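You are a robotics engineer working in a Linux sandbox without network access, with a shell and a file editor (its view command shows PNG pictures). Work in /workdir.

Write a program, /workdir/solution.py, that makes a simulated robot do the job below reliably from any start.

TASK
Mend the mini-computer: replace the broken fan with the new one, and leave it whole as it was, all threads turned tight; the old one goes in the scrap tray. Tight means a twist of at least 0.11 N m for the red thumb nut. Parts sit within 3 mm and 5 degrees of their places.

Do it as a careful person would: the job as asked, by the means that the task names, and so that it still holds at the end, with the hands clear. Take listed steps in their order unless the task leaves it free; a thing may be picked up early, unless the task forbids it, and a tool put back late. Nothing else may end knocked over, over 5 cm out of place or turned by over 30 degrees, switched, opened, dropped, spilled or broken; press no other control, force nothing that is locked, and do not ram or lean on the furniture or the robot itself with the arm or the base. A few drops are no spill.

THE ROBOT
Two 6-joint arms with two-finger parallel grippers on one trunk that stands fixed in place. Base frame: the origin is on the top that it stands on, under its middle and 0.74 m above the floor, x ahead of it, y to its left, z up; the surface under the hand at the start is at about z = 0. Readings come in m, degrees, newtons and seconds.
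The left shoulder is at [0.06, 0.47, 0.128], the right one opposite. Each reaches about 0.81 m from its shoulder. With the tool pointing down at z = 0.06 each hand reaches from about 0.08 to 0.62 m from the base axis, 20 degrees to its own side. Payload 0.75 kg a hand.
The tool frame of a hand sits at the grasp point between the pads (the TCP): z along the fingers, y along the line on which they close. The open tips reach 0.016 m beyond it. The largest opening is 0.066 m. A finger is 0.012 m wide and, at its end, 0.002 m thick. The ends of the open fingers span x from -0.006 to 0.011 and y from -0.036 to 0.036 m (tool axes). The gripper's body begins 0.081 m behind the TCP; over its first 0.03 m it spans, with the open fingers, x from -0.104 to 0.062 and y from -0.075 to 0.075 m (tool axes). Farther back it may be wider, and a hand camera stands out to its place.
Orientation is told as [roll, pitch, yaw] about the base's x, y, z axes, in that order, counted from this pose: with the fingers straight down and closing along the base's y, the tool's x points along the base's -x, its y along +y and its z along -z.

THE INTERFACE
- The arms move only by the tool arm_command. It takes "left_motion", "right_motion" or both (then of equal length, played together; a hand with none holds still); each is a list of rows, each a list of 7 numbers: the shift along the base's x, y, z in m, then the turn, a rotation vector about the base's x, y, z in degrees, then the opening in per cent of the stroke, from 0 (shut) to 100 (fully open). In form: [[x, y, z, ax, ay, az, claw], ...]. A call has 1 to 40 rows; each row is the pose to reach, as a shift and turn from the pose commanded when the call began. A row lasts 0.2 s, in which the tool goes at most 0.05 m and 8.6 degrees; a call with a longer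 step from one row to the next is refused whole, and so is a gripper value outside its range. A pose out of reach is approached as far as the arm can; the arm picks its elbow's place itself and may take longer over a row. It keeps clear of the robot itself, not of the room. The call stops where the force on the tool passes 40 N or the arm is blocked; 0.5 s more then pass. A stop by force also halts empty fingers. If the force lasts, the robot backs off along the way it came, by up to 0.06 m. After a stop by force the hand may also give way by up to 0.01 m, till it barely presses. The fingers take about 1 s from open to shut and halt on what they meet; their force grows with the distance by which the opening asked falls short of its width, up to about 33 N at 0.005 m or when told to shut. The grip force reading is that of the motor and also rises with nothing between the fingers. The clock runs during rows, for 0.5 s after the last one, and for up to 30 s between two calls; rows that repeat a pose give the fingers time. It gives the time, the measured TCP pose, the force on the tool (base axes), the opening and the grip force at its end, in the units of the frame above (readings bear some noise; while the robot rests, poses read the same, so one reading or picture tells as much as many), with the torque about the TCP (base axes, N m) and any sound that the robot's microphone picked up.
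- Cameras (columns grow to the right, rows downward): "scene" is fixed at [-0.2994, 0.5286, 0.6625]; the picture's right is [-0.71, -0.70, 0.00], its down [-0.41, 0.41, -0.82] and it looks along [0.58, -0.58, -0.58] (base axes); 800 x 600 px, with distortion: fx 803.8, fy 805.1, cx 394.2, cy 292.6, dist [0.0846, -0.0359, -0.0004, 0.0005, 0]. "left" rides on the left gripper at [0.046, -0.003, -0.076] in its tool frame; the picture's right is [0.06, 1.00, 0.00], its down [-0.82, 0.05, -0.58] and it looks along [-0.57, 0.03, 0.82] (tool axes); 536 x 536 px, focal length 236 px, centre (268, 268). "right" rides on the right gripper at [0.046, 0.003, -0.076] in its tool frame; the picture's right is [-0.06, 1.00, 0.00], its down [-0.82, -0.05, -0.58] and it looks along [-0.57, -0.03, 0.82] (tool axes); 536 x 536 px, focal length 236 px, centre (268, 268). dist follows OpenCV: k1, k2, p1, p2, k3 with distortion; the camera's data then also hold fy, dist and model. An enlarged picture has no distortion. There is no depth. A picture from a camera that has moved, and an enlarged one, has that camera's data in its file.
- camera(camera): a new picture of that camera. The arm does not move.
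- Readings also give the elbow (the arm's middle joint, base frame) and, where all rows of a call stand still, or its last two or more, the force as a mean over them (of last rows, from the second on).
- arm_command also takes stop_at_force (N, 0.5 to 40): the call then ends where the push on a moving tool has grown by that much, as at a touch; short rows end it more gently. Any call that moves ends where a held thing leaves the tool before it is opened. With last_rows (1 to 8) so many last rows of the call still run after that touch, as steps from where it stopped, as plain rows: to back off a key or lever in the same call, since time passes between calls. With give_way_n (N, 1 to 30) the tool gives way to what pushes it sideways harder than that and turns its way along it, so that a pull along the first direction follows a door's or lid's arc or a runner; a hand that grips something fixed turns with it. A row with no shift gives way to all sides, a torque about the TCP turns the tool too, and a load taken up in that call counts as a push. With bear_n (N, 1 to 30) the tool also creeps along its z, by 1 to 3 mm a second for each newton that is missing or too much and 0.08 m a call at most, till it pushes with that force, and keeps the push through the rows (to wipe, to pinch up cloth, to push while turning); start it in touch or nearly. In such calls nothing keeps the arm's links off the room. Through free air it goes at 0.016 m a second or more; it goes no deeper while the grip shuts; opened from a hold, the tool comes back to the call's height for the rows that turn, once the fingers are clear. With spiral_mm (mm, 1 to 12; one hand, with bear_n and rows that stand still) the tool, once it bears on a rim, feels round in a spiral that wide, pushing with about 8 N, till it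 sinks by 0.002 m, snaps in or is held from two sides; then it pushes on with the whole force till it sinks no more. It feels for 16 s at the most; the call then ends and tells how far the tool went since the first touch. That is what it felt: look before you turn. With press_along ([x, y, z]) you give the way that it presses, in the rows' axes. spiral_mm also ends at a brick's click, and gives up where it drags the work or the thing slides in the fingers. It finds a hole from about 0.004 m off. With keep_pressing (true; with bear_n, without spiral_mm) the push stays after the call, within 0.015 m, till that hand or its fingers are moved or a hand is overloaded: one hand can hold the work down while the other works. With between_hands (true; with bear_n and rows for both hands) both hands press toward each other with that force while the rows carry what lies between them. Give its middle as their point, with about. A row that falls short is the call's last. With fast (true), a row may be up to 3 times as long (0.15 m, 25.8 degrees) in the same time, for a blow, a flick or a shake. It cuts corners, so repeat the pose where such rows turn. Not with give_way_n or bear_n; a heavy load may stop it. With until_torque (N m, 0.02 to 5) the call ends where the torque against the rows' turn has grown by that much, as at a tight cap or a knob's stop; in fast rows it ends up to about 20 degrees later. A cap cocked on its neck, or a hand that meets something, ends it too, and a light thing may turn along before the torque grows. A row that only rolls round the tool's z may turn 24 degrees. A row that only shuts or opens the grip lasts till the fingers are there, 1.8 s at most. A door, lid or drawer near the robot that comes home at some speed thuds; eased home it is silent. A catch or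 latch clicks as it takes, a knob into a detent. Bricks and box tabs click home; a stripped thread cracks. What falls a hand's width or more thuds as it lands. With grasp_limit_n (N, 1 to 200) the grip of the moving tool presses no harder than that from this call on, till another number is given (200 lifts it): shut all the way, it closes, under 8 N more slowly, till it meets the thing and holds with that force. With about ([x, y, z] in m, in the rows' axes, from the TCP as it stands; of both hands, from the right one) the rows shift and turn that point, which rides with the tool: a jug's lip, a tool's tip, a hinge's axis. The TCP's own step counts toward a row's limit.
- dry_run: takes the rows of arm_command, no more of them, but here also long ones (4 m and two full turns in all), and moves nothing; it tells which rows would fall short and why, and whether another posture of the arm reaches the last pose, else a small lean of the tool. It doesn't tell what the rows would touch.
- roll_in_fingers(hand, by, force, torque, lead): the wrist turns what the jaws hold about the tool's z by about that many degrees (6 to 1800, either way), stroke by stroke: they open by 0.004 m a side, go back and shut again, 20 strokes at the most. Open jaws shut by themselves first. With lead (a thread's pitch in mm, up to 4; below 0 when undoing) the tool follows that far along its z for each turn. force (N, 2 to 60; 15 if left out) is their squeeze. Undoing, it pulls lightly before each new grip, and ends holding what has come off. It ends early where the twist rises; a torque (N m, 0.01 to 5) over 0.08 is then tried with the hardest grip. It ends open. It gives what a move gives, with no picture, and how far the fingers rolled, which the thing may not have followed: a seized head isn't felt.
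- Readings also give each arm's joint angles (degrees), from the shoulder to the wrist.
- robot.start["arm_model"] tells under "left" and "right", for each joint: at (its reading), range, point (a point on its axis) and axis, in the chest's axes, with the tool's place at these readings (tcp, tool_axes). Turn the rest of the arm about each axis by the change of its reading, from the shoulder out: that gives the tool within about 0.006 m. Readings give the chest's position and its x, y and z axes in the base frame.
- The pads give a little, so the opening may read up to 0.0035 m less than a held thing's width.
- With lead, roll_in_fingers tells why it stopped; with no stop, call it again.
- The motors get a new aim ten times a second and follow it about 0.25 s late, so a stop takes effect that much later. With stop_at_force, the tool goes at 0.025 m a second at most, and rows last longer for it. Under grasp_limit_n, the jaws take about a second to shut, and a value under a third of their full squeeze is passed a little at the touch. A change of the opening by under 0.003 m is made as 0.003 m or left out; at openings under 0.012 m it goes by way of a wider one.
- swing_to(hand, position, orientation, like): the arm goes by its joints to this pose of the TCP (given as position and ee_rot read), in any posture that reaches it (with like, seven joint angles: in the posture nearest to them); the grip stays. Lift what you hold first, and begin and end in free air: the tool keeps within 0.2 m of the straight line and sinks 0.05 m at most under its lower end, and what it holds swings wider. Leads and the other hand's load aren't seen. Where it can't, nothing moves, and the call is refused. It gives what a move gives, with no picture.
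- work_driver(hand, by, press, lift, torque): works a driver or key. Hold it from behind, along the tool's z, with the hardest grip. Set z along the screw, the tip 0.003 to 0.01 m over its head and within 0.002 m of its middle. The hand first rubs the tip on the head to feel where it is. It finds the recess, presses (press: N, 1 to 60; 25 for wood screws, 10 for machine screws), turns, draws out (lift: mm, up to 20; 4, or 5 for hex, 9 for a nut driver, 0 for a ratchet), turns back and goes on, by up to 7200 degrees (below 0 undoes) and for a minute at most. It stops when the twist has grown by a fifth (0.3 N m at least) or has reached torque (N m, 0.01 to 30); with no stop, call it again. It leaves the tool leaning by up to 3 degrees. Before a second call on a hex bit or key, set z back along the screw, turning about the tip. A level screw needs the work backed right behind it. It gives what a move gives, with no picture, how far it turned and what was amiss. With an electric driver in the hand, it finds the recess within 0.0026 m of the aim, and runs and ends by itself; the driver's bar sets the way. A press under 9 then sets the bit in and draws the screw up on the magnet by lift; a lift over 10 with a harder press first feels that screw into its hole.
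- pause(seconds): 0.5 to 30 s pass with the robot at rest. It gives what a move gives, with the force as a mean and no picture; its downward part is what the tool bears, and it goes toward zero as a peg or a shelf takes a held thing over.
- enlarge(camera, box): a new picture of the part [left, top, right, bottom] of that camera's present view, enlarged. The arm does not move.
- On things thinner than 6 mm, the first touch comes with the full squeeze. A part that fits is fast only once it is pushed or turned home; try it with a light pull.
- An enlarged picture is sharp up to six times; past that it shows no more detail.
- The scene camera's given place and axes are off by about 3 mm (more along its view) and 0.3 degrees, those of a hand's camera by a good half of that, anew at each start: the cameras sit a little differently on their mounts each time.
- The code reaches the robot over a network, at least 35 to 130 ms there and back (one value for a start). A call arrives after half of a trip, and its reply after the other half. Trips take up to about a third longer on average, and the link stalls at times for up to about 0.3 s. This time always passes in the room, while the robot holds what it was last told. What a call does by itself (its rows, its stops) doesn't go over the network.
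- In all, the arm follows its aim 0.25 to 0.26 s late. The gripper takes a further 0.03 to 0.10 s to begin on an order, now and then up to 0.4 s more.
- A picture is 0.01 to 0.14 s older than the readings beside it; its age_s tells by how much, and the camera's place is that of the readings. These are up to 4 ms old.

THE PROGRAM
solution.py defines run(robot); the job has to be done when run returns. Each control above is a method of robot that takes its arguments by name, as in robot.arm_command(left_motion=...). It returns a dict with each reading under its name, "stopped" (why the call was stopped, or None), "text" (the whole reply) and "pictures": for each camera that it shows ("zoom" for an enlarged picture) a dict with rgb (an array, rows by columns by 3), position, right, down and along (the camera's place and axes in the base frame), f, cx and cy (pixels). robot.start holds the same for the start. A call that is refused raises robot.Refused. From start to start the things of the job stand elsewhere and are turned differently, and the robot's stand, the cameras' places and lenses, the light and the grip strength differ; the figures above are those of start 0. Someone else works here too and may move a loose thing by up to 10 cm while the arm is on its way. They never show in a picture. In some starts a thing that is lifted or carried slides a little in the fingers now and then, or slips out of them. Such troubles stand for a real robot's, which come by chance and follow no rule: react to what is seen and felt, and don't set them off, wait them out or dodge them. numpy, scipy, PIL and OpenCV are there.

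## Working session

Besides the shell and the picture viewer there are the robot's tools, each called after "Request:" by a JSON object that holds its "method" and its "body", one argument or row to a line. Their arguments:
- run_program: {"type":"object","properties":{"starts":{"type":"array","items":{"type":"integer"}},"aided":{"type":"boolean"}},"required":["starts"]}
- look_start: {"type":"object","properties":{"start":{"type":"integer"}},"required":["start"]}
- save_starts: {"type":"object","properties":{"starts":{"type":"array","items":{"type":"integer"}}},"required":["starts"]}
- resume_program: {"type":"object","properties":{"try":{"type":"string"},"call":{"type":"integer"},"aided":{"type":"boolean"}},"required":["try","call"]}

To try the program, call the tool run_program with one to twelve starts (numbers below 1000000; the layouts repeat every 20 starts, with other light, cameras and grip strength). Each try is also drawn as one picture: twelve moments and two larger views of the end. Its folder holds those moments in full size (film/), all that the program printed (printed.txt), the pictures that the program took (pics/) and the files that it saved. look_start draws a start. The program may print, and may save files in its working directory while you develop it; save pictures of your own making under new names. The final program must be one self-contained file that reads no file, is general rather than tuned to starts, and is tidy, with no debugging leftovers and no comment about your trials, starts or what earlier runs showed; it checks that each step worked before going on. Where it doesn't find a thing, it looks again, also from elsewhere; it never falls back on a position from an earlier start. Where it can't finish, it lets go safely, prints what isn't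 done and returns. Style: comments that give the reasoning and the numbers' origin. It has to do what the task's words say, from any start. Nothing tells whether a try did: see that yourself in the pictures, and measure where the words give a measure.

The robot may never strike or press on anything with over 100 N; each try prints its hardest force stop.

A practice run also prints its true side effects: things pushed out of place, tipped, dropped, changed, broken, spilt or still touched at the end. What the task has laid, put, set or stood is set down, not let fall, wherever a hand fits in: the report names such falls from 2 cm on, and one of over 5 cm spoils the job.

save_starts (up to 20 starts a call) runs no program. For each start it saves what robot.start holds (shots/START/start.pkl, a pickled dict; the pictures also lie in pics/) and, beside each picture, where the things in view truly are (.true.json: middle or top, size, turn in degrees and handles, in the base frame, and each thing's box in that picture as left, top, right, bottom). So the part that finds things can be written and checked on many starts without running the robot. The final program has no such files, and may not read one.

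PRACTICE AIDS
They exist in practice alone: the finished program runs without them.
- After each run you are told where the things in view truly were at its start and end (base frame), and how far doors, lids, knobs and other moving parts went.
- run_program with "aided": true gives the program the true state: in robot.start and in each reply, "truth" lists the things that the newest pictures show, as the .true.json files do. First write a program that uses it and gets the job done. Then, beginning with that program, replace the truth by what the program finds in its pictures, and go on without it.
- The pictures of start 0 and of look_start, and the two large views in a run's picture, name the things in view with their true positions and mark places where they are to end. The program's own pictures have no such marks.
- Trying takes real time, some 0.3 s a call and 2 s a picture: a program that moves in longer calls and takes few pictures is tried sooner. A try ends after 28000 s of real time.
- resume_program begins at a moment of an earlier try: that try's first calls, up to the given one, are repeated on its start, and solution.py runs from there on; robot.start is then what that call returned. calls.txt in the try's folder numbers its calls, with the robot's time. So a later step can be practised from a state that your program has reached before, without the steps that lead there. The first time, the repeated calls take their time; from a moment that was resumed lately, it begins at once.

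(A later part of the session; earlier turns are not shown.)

```bash
cd /workdir; cat src/20_vision.py
```

```text
# ---------------------------------------------------------------- fitting shapes to pictures

# How red, green and blue change on crossing an edge outward. Changes are taken as shares of the
# local value, which makes them independent of the light and of the camera's colour cast.
LIGHTER = np.array([1, 1, 1]) / 3
REDDER = np.array([1.0, -0.5, -0.5])
BLUER = np.array([-1.0, 0.0, 1.0])
WARMER = np.array([1.0, 0.0, 0.0])
ANY = np.zeros(3)


class Edges:
    """Points along the edges of a shape, in its own frame.

    out points across the edge, tone says how the colour changes that way, and drop is the height
    of the wall under the edge: where that wall faces the camera, its foot is the outline."""

    def __init__(self, point, out, tone, drop=0.0, along=None):
        self.point, self.out = np.array(point, float), np.array(out, float)
        self.tone = np.broadcast_to(tone, self.point.shape)
        self.drop = np.broadcast_to(drop, len(self.point))
        self.along = np.cross(UP, self.out) if along is None else np.array(along, float)

    def __add__(self, other):
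        return Edges(*(np.concatenate([getattr(self, k), getattr(other, k)])
                       for k in ("point", "out", "tone", "drop", "along")))

    def __getitem__(self, which):
        return Edges(self.point[which], self.out[which], self.tone[which], self.drop[which], self.along[which])

    def seen_from(self, eye):
        """The points that show from there, with their directions out and along, and their tones."""
        facing = ((eye - self.point) * self.out).sum(1) > 0
        return self.point - (facing * self.drop)[:, None] * UP, self.out, self.along, self.tone


class Aspects:
    """Edges that change with the angle between a thing's axis and the line of sight.

    table holds them for equal shares of 0 to 180 degrees. Those of a round thing are given as
    seen from its x side, and are turned toward the eye."""

    def __init__(self, table, is_round=False):
        self.table, self.is_round = table, is_round

    def __add__(self, other):
        return Aspects([a + b for a, b in zip(self.table, other.table)], self.is_round)

    def __getitem__(self, which):
        return Aspects([edges[which] for edges in self.table], self.is_round)

    def seen_from(self, eye):
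        x, y, z = eye - 7 * MM * UP
        edges = self.table[int(np.arctan2(np.hypot(x, y), z) / np.pi * (len(self.table) - 1e-9))]
        if not self.is_round:
            return edges.seen_from(eye)
        turn = spun(np.degrees(np.arctan2(y, x)))[:3, :3].T
        return edges.point @ turn, edges.out @ turn, edges.along @ turn, edges.tone


def rectangle(half, z, tone, drop=0.0, corner=1.5, n=30):
    """The four sides of a rectangle (mm), without its corners."""
    point, out = [], []
    for o in np.array([[1, 0, 0], [0, 1, 0], [-1, 0, 0], [0, -1, 0]]):
        reach, length = np.broadcast_to(half, 2)[::1 if o[0] else -1]
        s = np.linspace(-1, 1, n)[:, None] * (length - corner)
        point += list(o * reach + s * np.cross(UP, o) + z * UP)
        out += [o] * n
    return Edges(np.array(point) * MM, out, tone, drop * MM)


def circle(radius, z, tone, drop=0.0, at=(0, 0), n=48):
    a = (np.arange(n) + 0.5) * 2 * np.pi / n
    out = np.c_[np.cos(a), np.sin(a), 0 * a]
    return Edges((out * radius + [*at, z]) * MM, out, tone, drop * MM)


# Points on a fan's blades.
BLADES = (circle(13, 8, ANY, n=24) + circle(18, 8, ANY, n=24)).point


class View:
    """A picture with its camera's pose; hidden marks the pixels that the robot itself covers."""

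    def __init__(self, picture, camera_pose=None):
        self.data = picture
        self.pose = self.told_pose(picture) if camera_pose is None else camera_pose
        self.smooth = cv2.GaussianBlur(picture["rgb"].astype(np.float32) + 12, (0, 0), 0.7)
        self.size = np.array(self.smooth.shape[1::-1])
        self.hidden = np.zeros(self.smooth.shape[:2], np.uint8)
        self.focal = np.array([picture["f"], picture.get("fy", picture["f"])])
        self.centre = np.array([picture["cx"], picture["cy"]]) - 0.5
        self.blurred = {}

    @staticmethod
    def told_pose(picture):
        return from_axes([picture[k] for k in ("right", "down", "along")], picture["position"])

    def project(self, points):
        p = (points - self.pose[:3, 3]) @ self.pose[:3, :3]
        x = p[..., :2] / np.maximum(p[..., 2:], 0.004)
        if self.data.get("dist") is not None:
            k1, k2 = self.data["dist"][:2]
            r2 = np.minimum((x ** 2).sum(-1, keepdims=True), 1.0)
            x = x * (1 + k1 * r2 + k2 * r2 ** 2)
        return x * self.focal + self.centre

    def bench_points(self):
        """Where each pixel's line of sight meets the bench top."""
        x = (np.indices(self.size).T - self.centre) / self.focal
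        way = np.dstack([x, np.ones(x.shape[:2])]) @ self.pose[:3, :3].T
        return self.pose[:3, 3] - way * self.pose[2, 3] / np.minimum(way[..., 2:], -0.1)

    def pixel_size(self, point):
        return norm(point - self.pose[:3, 3]) / self.focal[0]

    def hide(self, points, margin=2):
        """Mark the convex body with these corners as covering what lies behind it."""
        hull = cv2.convexHull(np.round(self.project(points)).astype(np.int32))
        cv2.fillConvexPoly(self.hidden, hull, 1)
        cv2.polylines(self.hidden, [hull], True, 1, 2 * margin + 1)

    def simplified(self, shape, T):
        """This view without the stripes of a shape at about T. The dark gaps of a grille are closed.
        For a knurled red thing the first channel tells only what is red, and the others the light."""
        if not (shape.stripes or shape.red):
            return self
        view = copy.copy(self)
        view.blurred = {}
        if shape.red:
            red, green = self.smooth[..., :1], self.smooth[..., 1:2]
            view.smooth = np.dstack([1 + np.clip(4 * (red - green) / (red + green) - 0.3, 0, 1), red, red])
        else:
            middle, beside = self.project(apply(T, [(0, 0, shape.top), (shape.stripes, 0, shape.top)]))
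            size = 2 * int(min(norm(beside - middle), 40) / 2) + 3
            view.smooth = cv2.morphologyEx(self.smooth, cv2.MORPH_CLOSE,
                                           cv2.getStructuringElement(cv2.MORPH_ELLIPSE, (size, size)))
        return view

    def index(self, uv):
        """The flat index of the nearest pixels, and whether these show the room."""
        ij = np.round(uv).astype(int)
        inside = ((ij >= 2) & (ij < self.size - 2)).all(-1)
        k = np.where(inside, ij[..., 1] * self.size[0] + ij[..., 0], 0)
        return k, inside & (self.hidden.ravel()[k] == 0)

    def slopes(self, blur):
        """The colour steps to the right and downward, spread over about blur pixels. Gentle
        slopes, such as the rim of a shadow, are left out."""
        sigma = 1.4 ** round(np.log(np.clip(blur, 0.7, 25)) / np.log(1.4))
        if sigma not in self.blurred:
            du, dv = (cv2.Sobel(np.log(self.smooth), -1, *d) / 8 for d in ((1, 0), (0, 1)))
            steep = (du ** 2 + dv ** 2).mean(-1, keepdims=True)
            keep = steep / (steep + 0.015 ** 2) * (self.hidden[..., None] == 0)
            self.blurred[sigma] = [cv2.GaussianBlur(d * keep, (0, 0), sigma).reshape(-1, 3)
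                                   * 2.5 * np.hypot(sigma, 1) for d in (du, dv)]
        return self.blurred[sigma]

    def crossing(self, edges, T):
        """The edge points of a shape at T, their pixels, their directions across and along, and their tones."""
        points, out, along, tone = edges.seen_from(apply(inv(T), self.pose[:3, 3]))
        uv, out, along = self.project(apply(T, [points, points + 1e-4 * out, points + 1e-4 * along]))
        along = (along - uv) / (norm(along - uv, axis=1, keepdims=True) + 1e-12)
        across = along[:, ::-1] * [1, -1]
        return points, uv, across * np.sign(((out - uv) * across).sum(1))[:, None], along, tone

    def steepness(self, T):
        """The cosine of the angle between the z axis of T and the way from it to the camera."""
        sight = self.pose[:3, 3] - T[:3, 3]
        return T[:3, 2] @ sight / norm(sight)


def strength(change, tone):
    """How strongly these colour changes go the expected way."""
    return np.where(tone.any(-1), (change * tone).sum(-1), norm(change, axis=-1) / np.sqrt(3))


def search(view, edges, poses, shifts, blur):
    """Scores (0 to 1) of a shape at each of the poses, shifted by each of the shifts.

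    blur (m) is how far off an edge may be and still count. What is hidden scores a little, so
    that a part half behind a finger is still found, but one wholly hidden is not."""
    middle = pose(shifts.mean(0))
    du, dv = view.slopes(blur / view.pixel_size((middle @ poses[0])[:3, 3]))
    scores = []
    for T in poses:
        points, _, across, along, tone = view.crossing(edges, middle @ T)
        k, seen = view.index(view.project(apply(T, points) + shifts[:, None]))
        right, down = du[k], dv[k]
        # A change along the edge counts against it, or any busy patch would score well.
        s, against = (strength(right * way[:, :1] + down * way[:, 1:], tone) for way in (across, along))
        s -= abs(against)
        scores.append(np.where(seen, np.maximum(s / (abs(s) + 0.15), -0.3), 0.12).mean(1))
    return np.array(scores)


class Fit:
    """A shape's pose, the share of its visible edge points that lie on edges in the picture,
    the share that is visible, and the pose's covariance (shift and turn in base axes)."""

    def __init__(self, T, match, shown, spread):
        self.pose, self.match, self.shown, self.spread = T, match, shown, spread

    def worth(self):
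        return self.match * min(self.shown, 0.6)


def refine(view, edges, T, reach, doubt, start=None):
    """Pull a shape at about T onto the edges in the picture.

    reach (m) is how far to look for them at first; doubt holds the six standard deviations of T
    (m, degrees), which keep what the picture can't tell where it was."""
    prior, start = np.diag(1 / np.square(doubt)), T if start is None else start
    unit = np.array([1e-5] * 3 + [1e-2] * 3)
    span = float(np.clip(reach / view.pixel_size(T[:3, 3]), 3, 40))
    # The mean of three lines across an edge, 0.7 mm apart, evens out a nut's knurls.
    beside = max(1.5, 0.7 * MM / view.pixel_size(T[:3, 3]))
    for span in [span * 0.55 ** i for i in range(8) if span * 0.55 ** i > 2.6] + [2.5, 2.0]:
        points, uv, across, along, tone = view.crossing(edges, T)
        steps = np.arange(-np.ceil(span) - 1.5, np.ceil(span) + 1.6, 0.5)
        line = uv[:, None] + steps[:, None] * across[:, None]
        profile = np.mean([cv2.remap(view.smooth, (line + k * along[:, None]).astype(np.float32), None,
                                     cv2.INTER_LINEAR, borderMode=cv2.BORDER_REPLICATE)
                           for k in (-beside, 0, beside)], axis=0)
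        change = (profile[:, 4:] - profile[:, :-4]) / profile.mean(1, keepdims=True)
        s = strength(change, tone[:, None])
        steps = steps[2:-2]
        peak = (s[:, 1:-1] >= s[:, :-2]) & (s[:, 1:-1] >= s[:, 2:]) & (s[:, 1:-1] > 0.04)
        rank = peak * np.sqrt(abs(s[:, 1:-1])) * np.exp(-0.5 * (steps[1:-1] / span) ** 2)
        row, i = np.arange(len(uv)), rank.argmax(1) + 1
        a, b, c = s[row, i - 1], s[row, i], s[row, i + 1]
        offset = steps[i] + 0.25 * (a - c) / np.minimum(a - 2 * b + c, -1e-6) * peak.any(1)
        found = uv + offset[:, None] * across
        seen = view.index(uv)[1]
        good = seen & view.index(found)[1] & peak.any(1)

        def miss(T):
            return ((view.project(apply(T, points)) - found) * across).sum(1)

        for k in range(5):
            r = miss(T)
            J = np.array([miss(moved(T, d)) - r for d in np.diag(unit)]).T / unit
            scale = max(0.6, span * 0.6 ** (k + 1))
            w = good / (1 + (r / scale) ** 2) ** 2 / scale ** 2
            information = J.T @ (J * w[:, None]) + prior
            T = moved(T, -np.linalg.solve(information, J.T @ (w * r) + prior @ gap(start, T)))
    on_edge = good & (abs(miss(T)) < max(0.8, 0.25 * MM / view.pixel_size(T[:3, 3])))
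    return Fit(T, on_edge.sum() / max(seen.sum(), 1), seen.mean(), inv(information))


def fit_shape(view, shape, T, reach, doubt, start=None):
    """refine with all of a shape's edges. The two fans differ mainly in the colour of their blades."""
    fit = refine(view.simplified(shape, T) if shape.red else view, shape.edges, T, reach, doubt, start)
    if shape.period and abs(view.steepness(fit.pose)) < 0.3:
        # Seen on edge, a flat thing would match any straight line.
        fit.match /= 2
    if shape.blue is not None:
        k, seen = view.index(view.project(apply(fit.pose, BLADES)))
        red, _, blue = view.smooth.reshape(-1, 3)[k[seen]].T
        if seen.any() and (np.median((blue - red) / (blue + red)) > 0.16) != shape.blue:
            fit.match /= 2
    return fit


def sweep(view, edges, poses, radius, step, each):
    """The best places for a shape's edges in any of the poses, shifted by up to radius.

    Perspective changes its look from place to place, so a wide search goes tile by tile; each
    tile gives so many places. They come as (score, pose), the best first."""
    cells = int(radius / step + 0.5)
    grid = np.mgrid[-cells:cells + 1, -cells:cells + 1, 0:1].reshape(3, -1).T
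    grid = grid[norm(grid, axis=1) <= cells + 0.5]
    grid = grid[view.index(view.project(poses[0][:3, 3] + grid * step))[1] | (cells < 20)]
    tiles, axes, found = np.round(grid / 21), np.array(poses)[:, :3, :3], []
    for tile in np.unique(tiles, axis=0):
        shifts = grid[(tiles == tile).all(1)] * step
        scores = search(view, edges[::2], poses, shifts, 0.7 * step)
        for _ in range(each):
            i, j = np.unravel_index(scores.argmax(), scores.shape)
            found.append((scores[i, j], pose(shifts[j]) @ poses[i]))
            alike = (axes * axes[i]).sum((1, 2)) > 1 + 2 * np.cos(np.radians(30))
            scores[np.ix_(alike, norm(shifts - shifts[j], axis=1) < 2.5 * step)] = -1
    return sorted(found, key=lambda f: -f[0])


def locate(view, shape, guess, doubt):
    """The best fit of a shape within three times doubt (as in refine) of the guess."""
    radius, swing = 3 * max(doubt[:2]), min(3 * doubt[5], shape.period / 2)
    step = np.clip(radius / 40, shape.grain, 1.7 * shape.grain)
    yaws = np.linspace(-swing, swing, 2 * int(swing / np.degrees(step / shape.radius) + 0.5) + 1)
    coarse = view.simplified(shape, guess)
    found = sweep(coarse, shape.outline, [guess @ spun(a) for a in yaws], radius, step, 2)
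    fits = [fit_shape(view, shape, guess, 0.6 * MM, doubt)] if radius < 0.03 else []
    for score, T in found[:6]:
        for reach in (1.5 * step + doubt[2], 0.7 * step) * int(score > 0.7 * found[0][0]):
            rough = refine(coarse, shape.outline, T, reach, doubt)
            fits.append(fit_shape(view, shape, rough.pose, 0.6 * MM, doubt, T))
    best = max(fits or [Fit(guess, 0.0, 0.0, np.eye(6))], key=Fit.worth)
    # A fit may have caught only some of its edges. Its neighbours are tried: nearer or farther,
    # aside, tilted, turned, and one stripe on.
    sight = best.pose[:3, 3] - view.pose[:3, 3]
    hops = np.diag(np.minimum(1.5 * np.array(doubt), [1.5 * MM, 1.5 * MM, 3 * MM, 3, 3, 4]))
    hops[2, :2] = sight[:2] / sight[2] * hops[2, 2]
    if shape.stripes:
        hops = np.vstack([hops, np.r_[shape.stripes * best.pose[:3, 0], 0, 0, 0]])
    for _ in range(3):
        if best.match > 0.9 or best.match < 0.15:
            break
        start = moved(best.pose, np.r_[0, 0, gap(best.pose, guess)[2:5], 0])
        hop = max((fit_shape(view, shape, moved(best.pose, h), 1.5 * MM, doubt, start)
                   for h in (*hops, *-hops)), key=Fit.worth)
        if hop.worth() < 1.03 * best.worth():
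            break
        best = hop
    return best


def fallen_poses(view, shape, point):
    """The poses, apart from its yaw, in which a shape may be seen at point, or a little nearer or
    farther. Without rests, a flat thing may lean anyhow, but is only told while a face shows well."""
    sight = view.pose[:3, 3] - point
    if shape.rests:
        turns = [rest @ pose((0, 0, -shape.top / 2)) for rest in shape.rests]
    else:
        facing = pose(turn=np.cross(UP, sight) * np.degrees(np.arccos(sight[2] / norm(sight))) / norm(sight[:2]))
        faces = [pose((0, 0, -shape.top))] + [UPSIDE_DOWN] * isinstance(shape.core, Aspects)
        # A circle looks the same at opposite slants, so half of the ways round are enough.
        turns = [facing @ spun(way) @ pose(turn=(slant, 0, 0)) @ face for face in faces
                 for slant, n in ((0, 1), (35, 4), (52, 6), (64, 8)) for way in np.arange(n) * 180 / n]
    return [pose(point + nearer * sight) @ turn for nearer in (0, -0.13, 0.13) for turn in turns]


def locate_askew(view, shape, point, radius):
    """The best fit of a shape that lies anyhow within radius of point. Its round core is sought
    first, which tells its place and slant; only then is its yaw tried."""
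    coarse, step = view.simplified(shape, pose(point)), 2 * MM
    doubt = [0.01] * 3 + [10 if shape.period else 2] * 2 + [10]
    yaws = [0] if shape.rests else range(0, shape.period, 10)
    cores = [refine(coarse, shape.core, T, reach, doubt) for reach in (step, 2 * step) for _, T
             in sweep(coarse, shape.core, fallen_poses(view, shape, point), radius, step, 8)[:20]]
    starts, fits = [], [Fit(pose(point), 0.0, 0.0, np.eye(6))]
    for core in sorted(cores, key=Fit.worth, reverse=True):
        T = core.pose
        if len(starts) < 8 and all(apart(T, S) > 5 * MM or T[:3, 2] @ S[:3, 2] < 0.97 for S in starts):
            starts.append(T)
            if not shape.rests:
                middle = apply(T, view.crossing(shape.core, T)[0].mean(0))
                sight = view.pose[:3, 3] - middle
                starts.append(pose(middle, 180 * sight / norm(sight)) @ pose(-middle) @ T)
    for T in starts:
        for yaw in yaws:
            rough = refine(coarse, shape.outline, T @ spun(yaw), max(shape.radius / 14, MM), doubt)
            fits.append(fit_shape(view, shape, rough.pose, 0.6 * MM, doubt))
    fits = sorted(fits, key=Fit.worth)[-3:]
    return max(fits + [locate(view, shape, fit.pose, np.array(doubt) * 0.3) for fit in fits], key=Fit.worth)


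def support(views, shape, T):
    """How well a shape at about T fits each of the views, the best first, where 1 stands for a sure
    fit; and its pose by those in which it fits well."""
    doubt = np.array([6 * MM] * 3 + [5 if shape.period else 1.5] * 2 + [5])
    fits = [locate(view, shape, T, doubt) for view in views]
    scores = np.array([fit.match / shape.sure * (fit.shown > 0.55 and fit.pose[:3, 2] @ T[:3, 2] > 0.93)
                       for fit in fits])
    T = fits[scores.argmax()].pose.copy()
    T[:3, 3] = np.mean([fit.pose[:3, 3] for fit, score in zip(fits, scores) if score >= 0.85 * scores.max()], 0)
    return np.sort(scores)[::-1], T
```

```bash
cd /workdir; cat src/60_handling.py
```

```text
# ---------------------------------------------------------------- taking and placing parts

# How far to the side, in the tool's frame, the lid is held to look past it at the case.
PEEK = 0.05
# The parts go in from about 1.2 mm off. If two tries fail, the aim itself is off, and is varied by that much.
NUDGES = np.array([(0, 0, 0), (0, 0, 0), (1, 0, 0), (-1, 0, 0), (0, 1, 0), (0, -1, 0)]) * 1.2 * MM


class Handling(Sight):
    """Takes parts and sets them down."""

    def turned(self, part, T):
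        """The poses in which a part may lie at T. The lid and the duct keep the way they face."""
        step = 360 if part in (self.lid, self.duct) else part.shape.period or 45
        return [T @ spun(yaw) for yaw in range(0, 360, step)]

    def lying_at(self, part, spot):
        """The ways to set a part down at a spot, the best first. So near the bench a hand can turn
        by only about 100 degrees. A part that is far from level may therefore have to be let go at
        a slant from which it tips on to its foot, or on to its side, to be taken again."""
        yaws = (0, 90, -90, 180) if part is self.lid else (0, 45, -45, 90, -90, 135, -135, 180)
        slants, goals = (20, 112) if part in self.nuts else (20, 45, 68) + (90,) * (part is not self.duct), []
        for slant in [0] + [slant for slant in slants if slant < tilt_of(part.pose) - 10]:
            for spin in range(0, 360, 360 if not slant else 90 if part.shape.period else 45):
                T = pose(turn=(slant, 0, 0)) @ spun(spin)
                body = apply(T, part.shape.body)
                T = pose(-np.r_[body.mean(0)[:2], body[:, 2].min()]) @ T
                goals += [spot @ spun(yaw) @ T for yaw in yaws]
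        return goals

    def fuss(self, part, goal):
        """The cost of the work that is left if a part is set down at goal."""
        turn = abs(wrap(yaw_of(goal) - yaw_of(self.case.pose))) * (part in (self.lid, self.duct))
        return tilt_of(goal) / 20 + turn / 180

    def easiest(self, arm, part, grasp, goals, limit=IMPOSSIBLE):
        """The least cost with which this grasp sets a part down at one of the goals, and that goal."""
        best = limit, goals[0]
        for goal in goals:
            cost, T = self.fuss(part, goal), goal @ grasp
            if part is self.lid and goal[2, 3] > 0.04 and not part.on:
                cost += (max(arm.stretch(raised(T, 0.025) @ pose((-PEEK, 0, 0))) - 0.58, 0) / 0.005) ** 2
            cost += self.awkwardness(arm, T, part, best[0] - cost)
            if cost < best[0]:
                best = cost, goal
        return best

    def best_grasp(self, arm, part, goals, square):
        """The least cost of taking a part to one of the goals, and the grasp for it."""
        best = IMPOSSIBLE, None
        for cost, grasp in part.grasps(square):
            cost += 3 * sum(norm(gap(T, part.pose @ grasp)[3:]) < 35 for T in part.failures)
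            if cost < best[0]:
                cost += self.awkwardness(arm, part.pose @ grasp, part, best[0] - cost)
            if cost < best[0] and not part.on:
                cost += 4 * (not self.in_sight(arm, part.pose @ grasp, part))
            if cost < best[0]:
                limit = best[0] - cost
                rest = self.easiest(arm, part, grasp, goals, limit)[0]
                if rest < limit:
                    best = cost + rest, grasp
        return best

    def choose(self, part, goals_of, square):
        """The least cost of taking a part to a goal, and the arm for it. goals_of holds each arm's goals."""
        return min(((self.best_grasp(arm, part, goals, square)[0] + 0.5 * self.arms.index(arm), arm)
                    for arm, goals in goals_of.items()), key=lambda pair: pair[0], default=(np.inf, None))

    def approach(self, arm, part, grasp_for):
        """Bring the open fingers over a part till it is seen where it was expected."""
        self.clear_for(arm)
        arm.set_fingers(part.opening)
        for _ in range(4):
            grasp = grasp_for()
            if grasp is None:
                break
            expected = part.pose @ grasp
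            if part.on is self.case:
                self.overlook(arm, expected)
            else:
                self.travel(arm, drawn_back(expected, 0.05))
                self.look(arm, part, 8 * MM)
            change, expected = gap(expected, part.pose @ grasp), part.pose @ grasp
            if norm(change[:3]) < 0.025 and norm(change[3:]) < 12:
                arm.go(drawn_back(expected, 0.02))
                self.look(arm, part, 4 * MM, part if part in self.nuts else None)
                change = gap(expected, part.pose @ grasp)
                if norm(change[:3]) < 0.012 and norm(change[3:]) < 12:
                    return grasp
        raise Mishap(f"the {arm.side} hand can't get at the {part.name}")

    def shut_on(self, arm, part):
        """The pads give, so the opening reads up to 3.5 mm less than the part's width. A fallen
        part may be caught at a wider place."""
        widest = part.holds[:, 0].max() if part.askew else part.width
        if not part.width - 4.5 * MM < arm.set_fingers(0) < widest + 2.5 * MM:
            arm.set_fingers(part.opening)
            raise Missing(part.on or part, "isn't between the fingers")

    def grip(self, arm, part, goals, square):
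        grasp = self.approach(arm, part, lambda: self.best_grasp(arm, part, goals, square)[1])
        T = part.pose @ grasp
        arm.settle(drawn_back(T, 0.014), 2 * MM, height=3 * MM)
        if not part.askew:
            arm.settle(T, 2 * MM)
        elif arm.lower(T, 9 * MM, MM, -T[:3, 2]) > 4 * MM:
            raise Missing(part, "lies where the fingers don't fit")
        arm.relax()
        self.shut_on(arm, part)

    def lift(self, arm, part):
        """Lift a gripped part off, and make sure that the case stays behind."""
        arm.load, arm.grip = part, inv(arm.tool) @ part.pose
        arm.grip[1, 3] = 0
        start, was_on = arm.tool, part.on
        part.lay(part.pose, askew=part.askew)
        part.fast = False
        arm.go(raised(start, 0.008), step=3 * MM, free=False)
        arm.go(raised(start, 0.02), step=0.01)
        view = arm.view()
        if was_on and part is not self.lid:
            mark = self.landmark(self.case)
            stayed, came = (locate(view, mark.shape, raised(mark.pose, dz), [3 * MM, 3 * MM, 3 * MM, 2, 2, 3])
                            for dz in (0, 0.012))
            fit = came if came.match > 1.15 * stayed.match else stayed
            rise = (fit.pose @ inv(mark.pose) @ part.pose - part.pose)[2, 3]
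            if rise > 0.011 and fit.match > mark.shape.sure:
                arm.go(start, step=3 * MM, free=False)
                part.lay(part.seat, self.case)
                self.let_go(arm)
                raise Mishap(f"the {part.name} didn't come off")

    def take(self, arm, part, goals, square):
        try:
            self.grip(arm, part, goals, square)
        except Mishap:
            part.failures = part.failures[-3:] + [arm.tool] if part.askew else []
            raise
        part.failures = []
        self.lift(arm, part)

    def let_go(self, arm):
        """Ease the push, open the fingers and draw them back clear of the part. The aim stays a
        little low, for a joint whose sag is misjudged would lift the part again."""
        arm.load = None
        arm.relax(sink=3 * MM)
        if arm.opening == 0:
            arm.set_fingers(arm.value("grip_width") + 16 * MM)
        arm.go(drawn_back(arm.tool, 0.03), step=0.01)

    def set_down(self, arm, goals):
        """Set the load down on the level ground at the easiest of the goals, and let go."""
        part = arm.load
        goal = self.easiest(arm, part, inv(arm.grip), goals)[1]
        self.travel(arm, raised(goal, 0.02) @ inv(arm.grip))
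        arm.view()
        T = goal @ inv(arm.grip)
        doubt = min(3 * arm.doubt(T, 0, 0)[2], 9 * MM)
        arm.go(raised(T, doubt + 4 * MM), step=0.01)
        if arm.lower(T, doubt + MM, doubt + 9 * MM) > 13 * MM:
            arm.go(raised(T, 0.03))
            self.bare &= norm(CELLS - goal[:3, 3], axis=-1) > part.shape.radius
            raise Mishap(f"something lies where the {part.name} was to go")
        T = arm.tool @ arm.grip
        slanted = tilt_of(goal) > 1
        part.lay(T if slanted else levelled(T, goal[2, 3]), askew=slanted)
        self.let_go(arm)
        if not slanted:
            self.look(arm, part, 4 * MM)
        elif not self.hunt(part):
            raise Missing(part)

    def put_aside(self, part, takers=()):
        """Set a part on a free spot, if possible within reach of one of the takers."""
        self.survey()
        goals_of = {}
        for arm in self.arms:
            taker = arm if arm in takers or not takers or part.flipped else takers[0]
            for spot in (self.spot(part, arm, taker), self.spot(part, arm, arm)):
                if spot is not None:
                    goals_of.setdefault(arm, self.lying_at(part, spot))
        cost, arm = self.choose(part, goals_of, bool(part.on))
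        if cost >= IMPOSSIBLE:
            raise Missing(part.on or part, "lies where no hand can take it")
        self.take(arm, part, goals_of[arm], bool(part.on))
        self.set_down(arm, goals_of[arm])

    def make_ready(self, part, goal, seated):
        """Move a part till one arm can take it straight to the goal, and give that arm. If it is
        to be seated there, it has to lie flat and be taken squarely."""
        takers = [arm for arm in self.arms if arm.reaches(goal)] or [self.nearest_arm(goal)]
        for tries in range(5):
            if not (seated and part.askew):
                goals_of = {arm: self.turned(part, goal) for arm in self.arms}
                cost, arm = self.choose(part, goals_of, seated or bool(part.on))
                if cost < (IMPOSSIBLE if tries else 5):
                    return arm
            self.put_aside(part, takers)
        raise Mishap(f"the {part.name} can't be taken to its place")

    def shift_case(self, by):
        self.case.local = pose(by * [1, 1, 0]) @ self.case.local

    def slide_case(self, goal):
        """Slide the case by the boss on its lid; it is too heavy for a hand to lift."""
        goals = [goal @ self.lid.seat]
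        cost, arm = self.choose(self.lid, {arm: goals for arm in self.arms}, False)
        if cost >= IMPOSSIBLE:
            raise Mishap("the case is out of reach")
        self.grip(arm, self.lid, goals, False)
        held, lead = inv(self.case.pose) @ arm.tool, np.zeros(6)
        for _ in range(4):
            # The drag holds the soft arm back, so the aim leads by what is still missing.
            arm.go(moved(goal @ held, lead), step=5 * MM, free=False)
            short = gap(arm.tool, goal @ held) * [1, 1, 0, 0, 0, 1]
            lead += short
            if norm(short[:2]) < 3 * MM and abs(short[5]) < 3:
                break
        self.case.seen_at(levelled(arm.tool @ inv(held), 0))
        self.let_go(arm)
        self.look(arm, self.case, 4 * MM)

    def aim(self, arm, tool_at):
        """Measure where the load's seat is from close by. tool_at gives the tool's pose that puts
        the load some height over the seat."""
        part = arm.load
        if part is self.lid:
            # The lid hides the case. It is looked past from two places to one side, and what the
            # distance does to the result is reckoned back to no distance.
            seen = []
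            for aside, shift in ((PEEK, 5 * MM), (PEEK / 2, 1.5 * MM)):
                self.travel(arm, tool_at(part.entry + 4 * MM) @ pose((-aside, 0, 0)))
                self.look(arm, self.case, shift)
                seen.append(self.case.pose[:3, 3])
            self.shift_case(seen[1] - seen[0])
        elif part in self.nuts:
            # The lid has play on the studs, so the stud itself is sought, just above the held nut.
            self.look(arm, self.case, 4 * MM)
            arm.settle(tool_at(0.028), 2 * MM, height=2 * MM)
            stud = raised(self.case.pose @ part.seat, -THREAD)
            fit = locate(arm.view(CLOSE_UP), STUD_SHAPE, stud, [MM, MM, 0.1 * MM, 0.1, 0.1, 0.1])
            if fit.shown > 0.45:
                if fit.match < STUD_SHAPE.least:
                    raise Missing(self.case)
                self.shift_case(fit.pose[:3, 3] - stud[:3, 3])
        else:
            arm.settle(tool_at(part.entry + 6 * MM), 2 * MM, height=2 * MM)
            self.look(arm, self.case)
        if not arm.grip_seen:
            raise Mishap(f"the {part.name} sits badly in the fingers")

    def height_over_seat(self, arm):
        """How far the load is over its seat, by a picture that shows both. Depth is what one
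        picture tells worst, so the grip as it was measured before counts half."""
        before = arm.grip
        if arm.load is not self.lid:
            self.look(arm, self.case)
        return (inv(self.case.pose @ arm.load.seat) @ arm.tool @ (before + arm.grip) / 2)[2, 3]

    def enter(self, arm):
        """Lower the load into its seat in the case. Gives the tool's pose with the load seated."""
        part = arm.load
        goals = self.turned(part, self.case.pose @ part.seat)
        if part in self.nuts:
            # Only the grille tells the height at a corner of the lid, so the camera has to be on that side.
            goals = [goal for goal in goals if (arm.grip @ inv(goal) @ self.case.pose)[0, 3] > 0.04]
        seat = inv(self.case.pose) @ self.easiest(arm, part, inv(arm.grip), goals)[1]

        def tool_at(height):
            return raised(self.case.pose @ seat, height) @ inv(arm.grip)

        if part is not self.lid:
            self.travel(arm, tool_at(0.028 if part in self.nuts else 0.04))
            self.look(arm, self.case, 6 * MM)
        for nudge in NUDGES:
            self.aim(arm, tool_at)
            self.shift_case(nudge)
            arm.go(tool_at(part.entry + 8 * MM), step=0.01)
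            arm.settle(tool_at(part.entry + 2 * MM), 0.6 * MM, part.shape.radius, 1.5 * MM)
            arm.lower(tool_at(0), part.entry - MM, 5 * MM)
            self.shift_case(-nudge)
            if -3 * MM < self.height_over_seat(arm) < 0.6 * part.entry:
                return tool_at(0)
            arm.go(tool_at(part.entry + 6 * MM), step=3 * MM, free=False)
        raise Mishap(f"the {part.name} doesn't go into its place")
```

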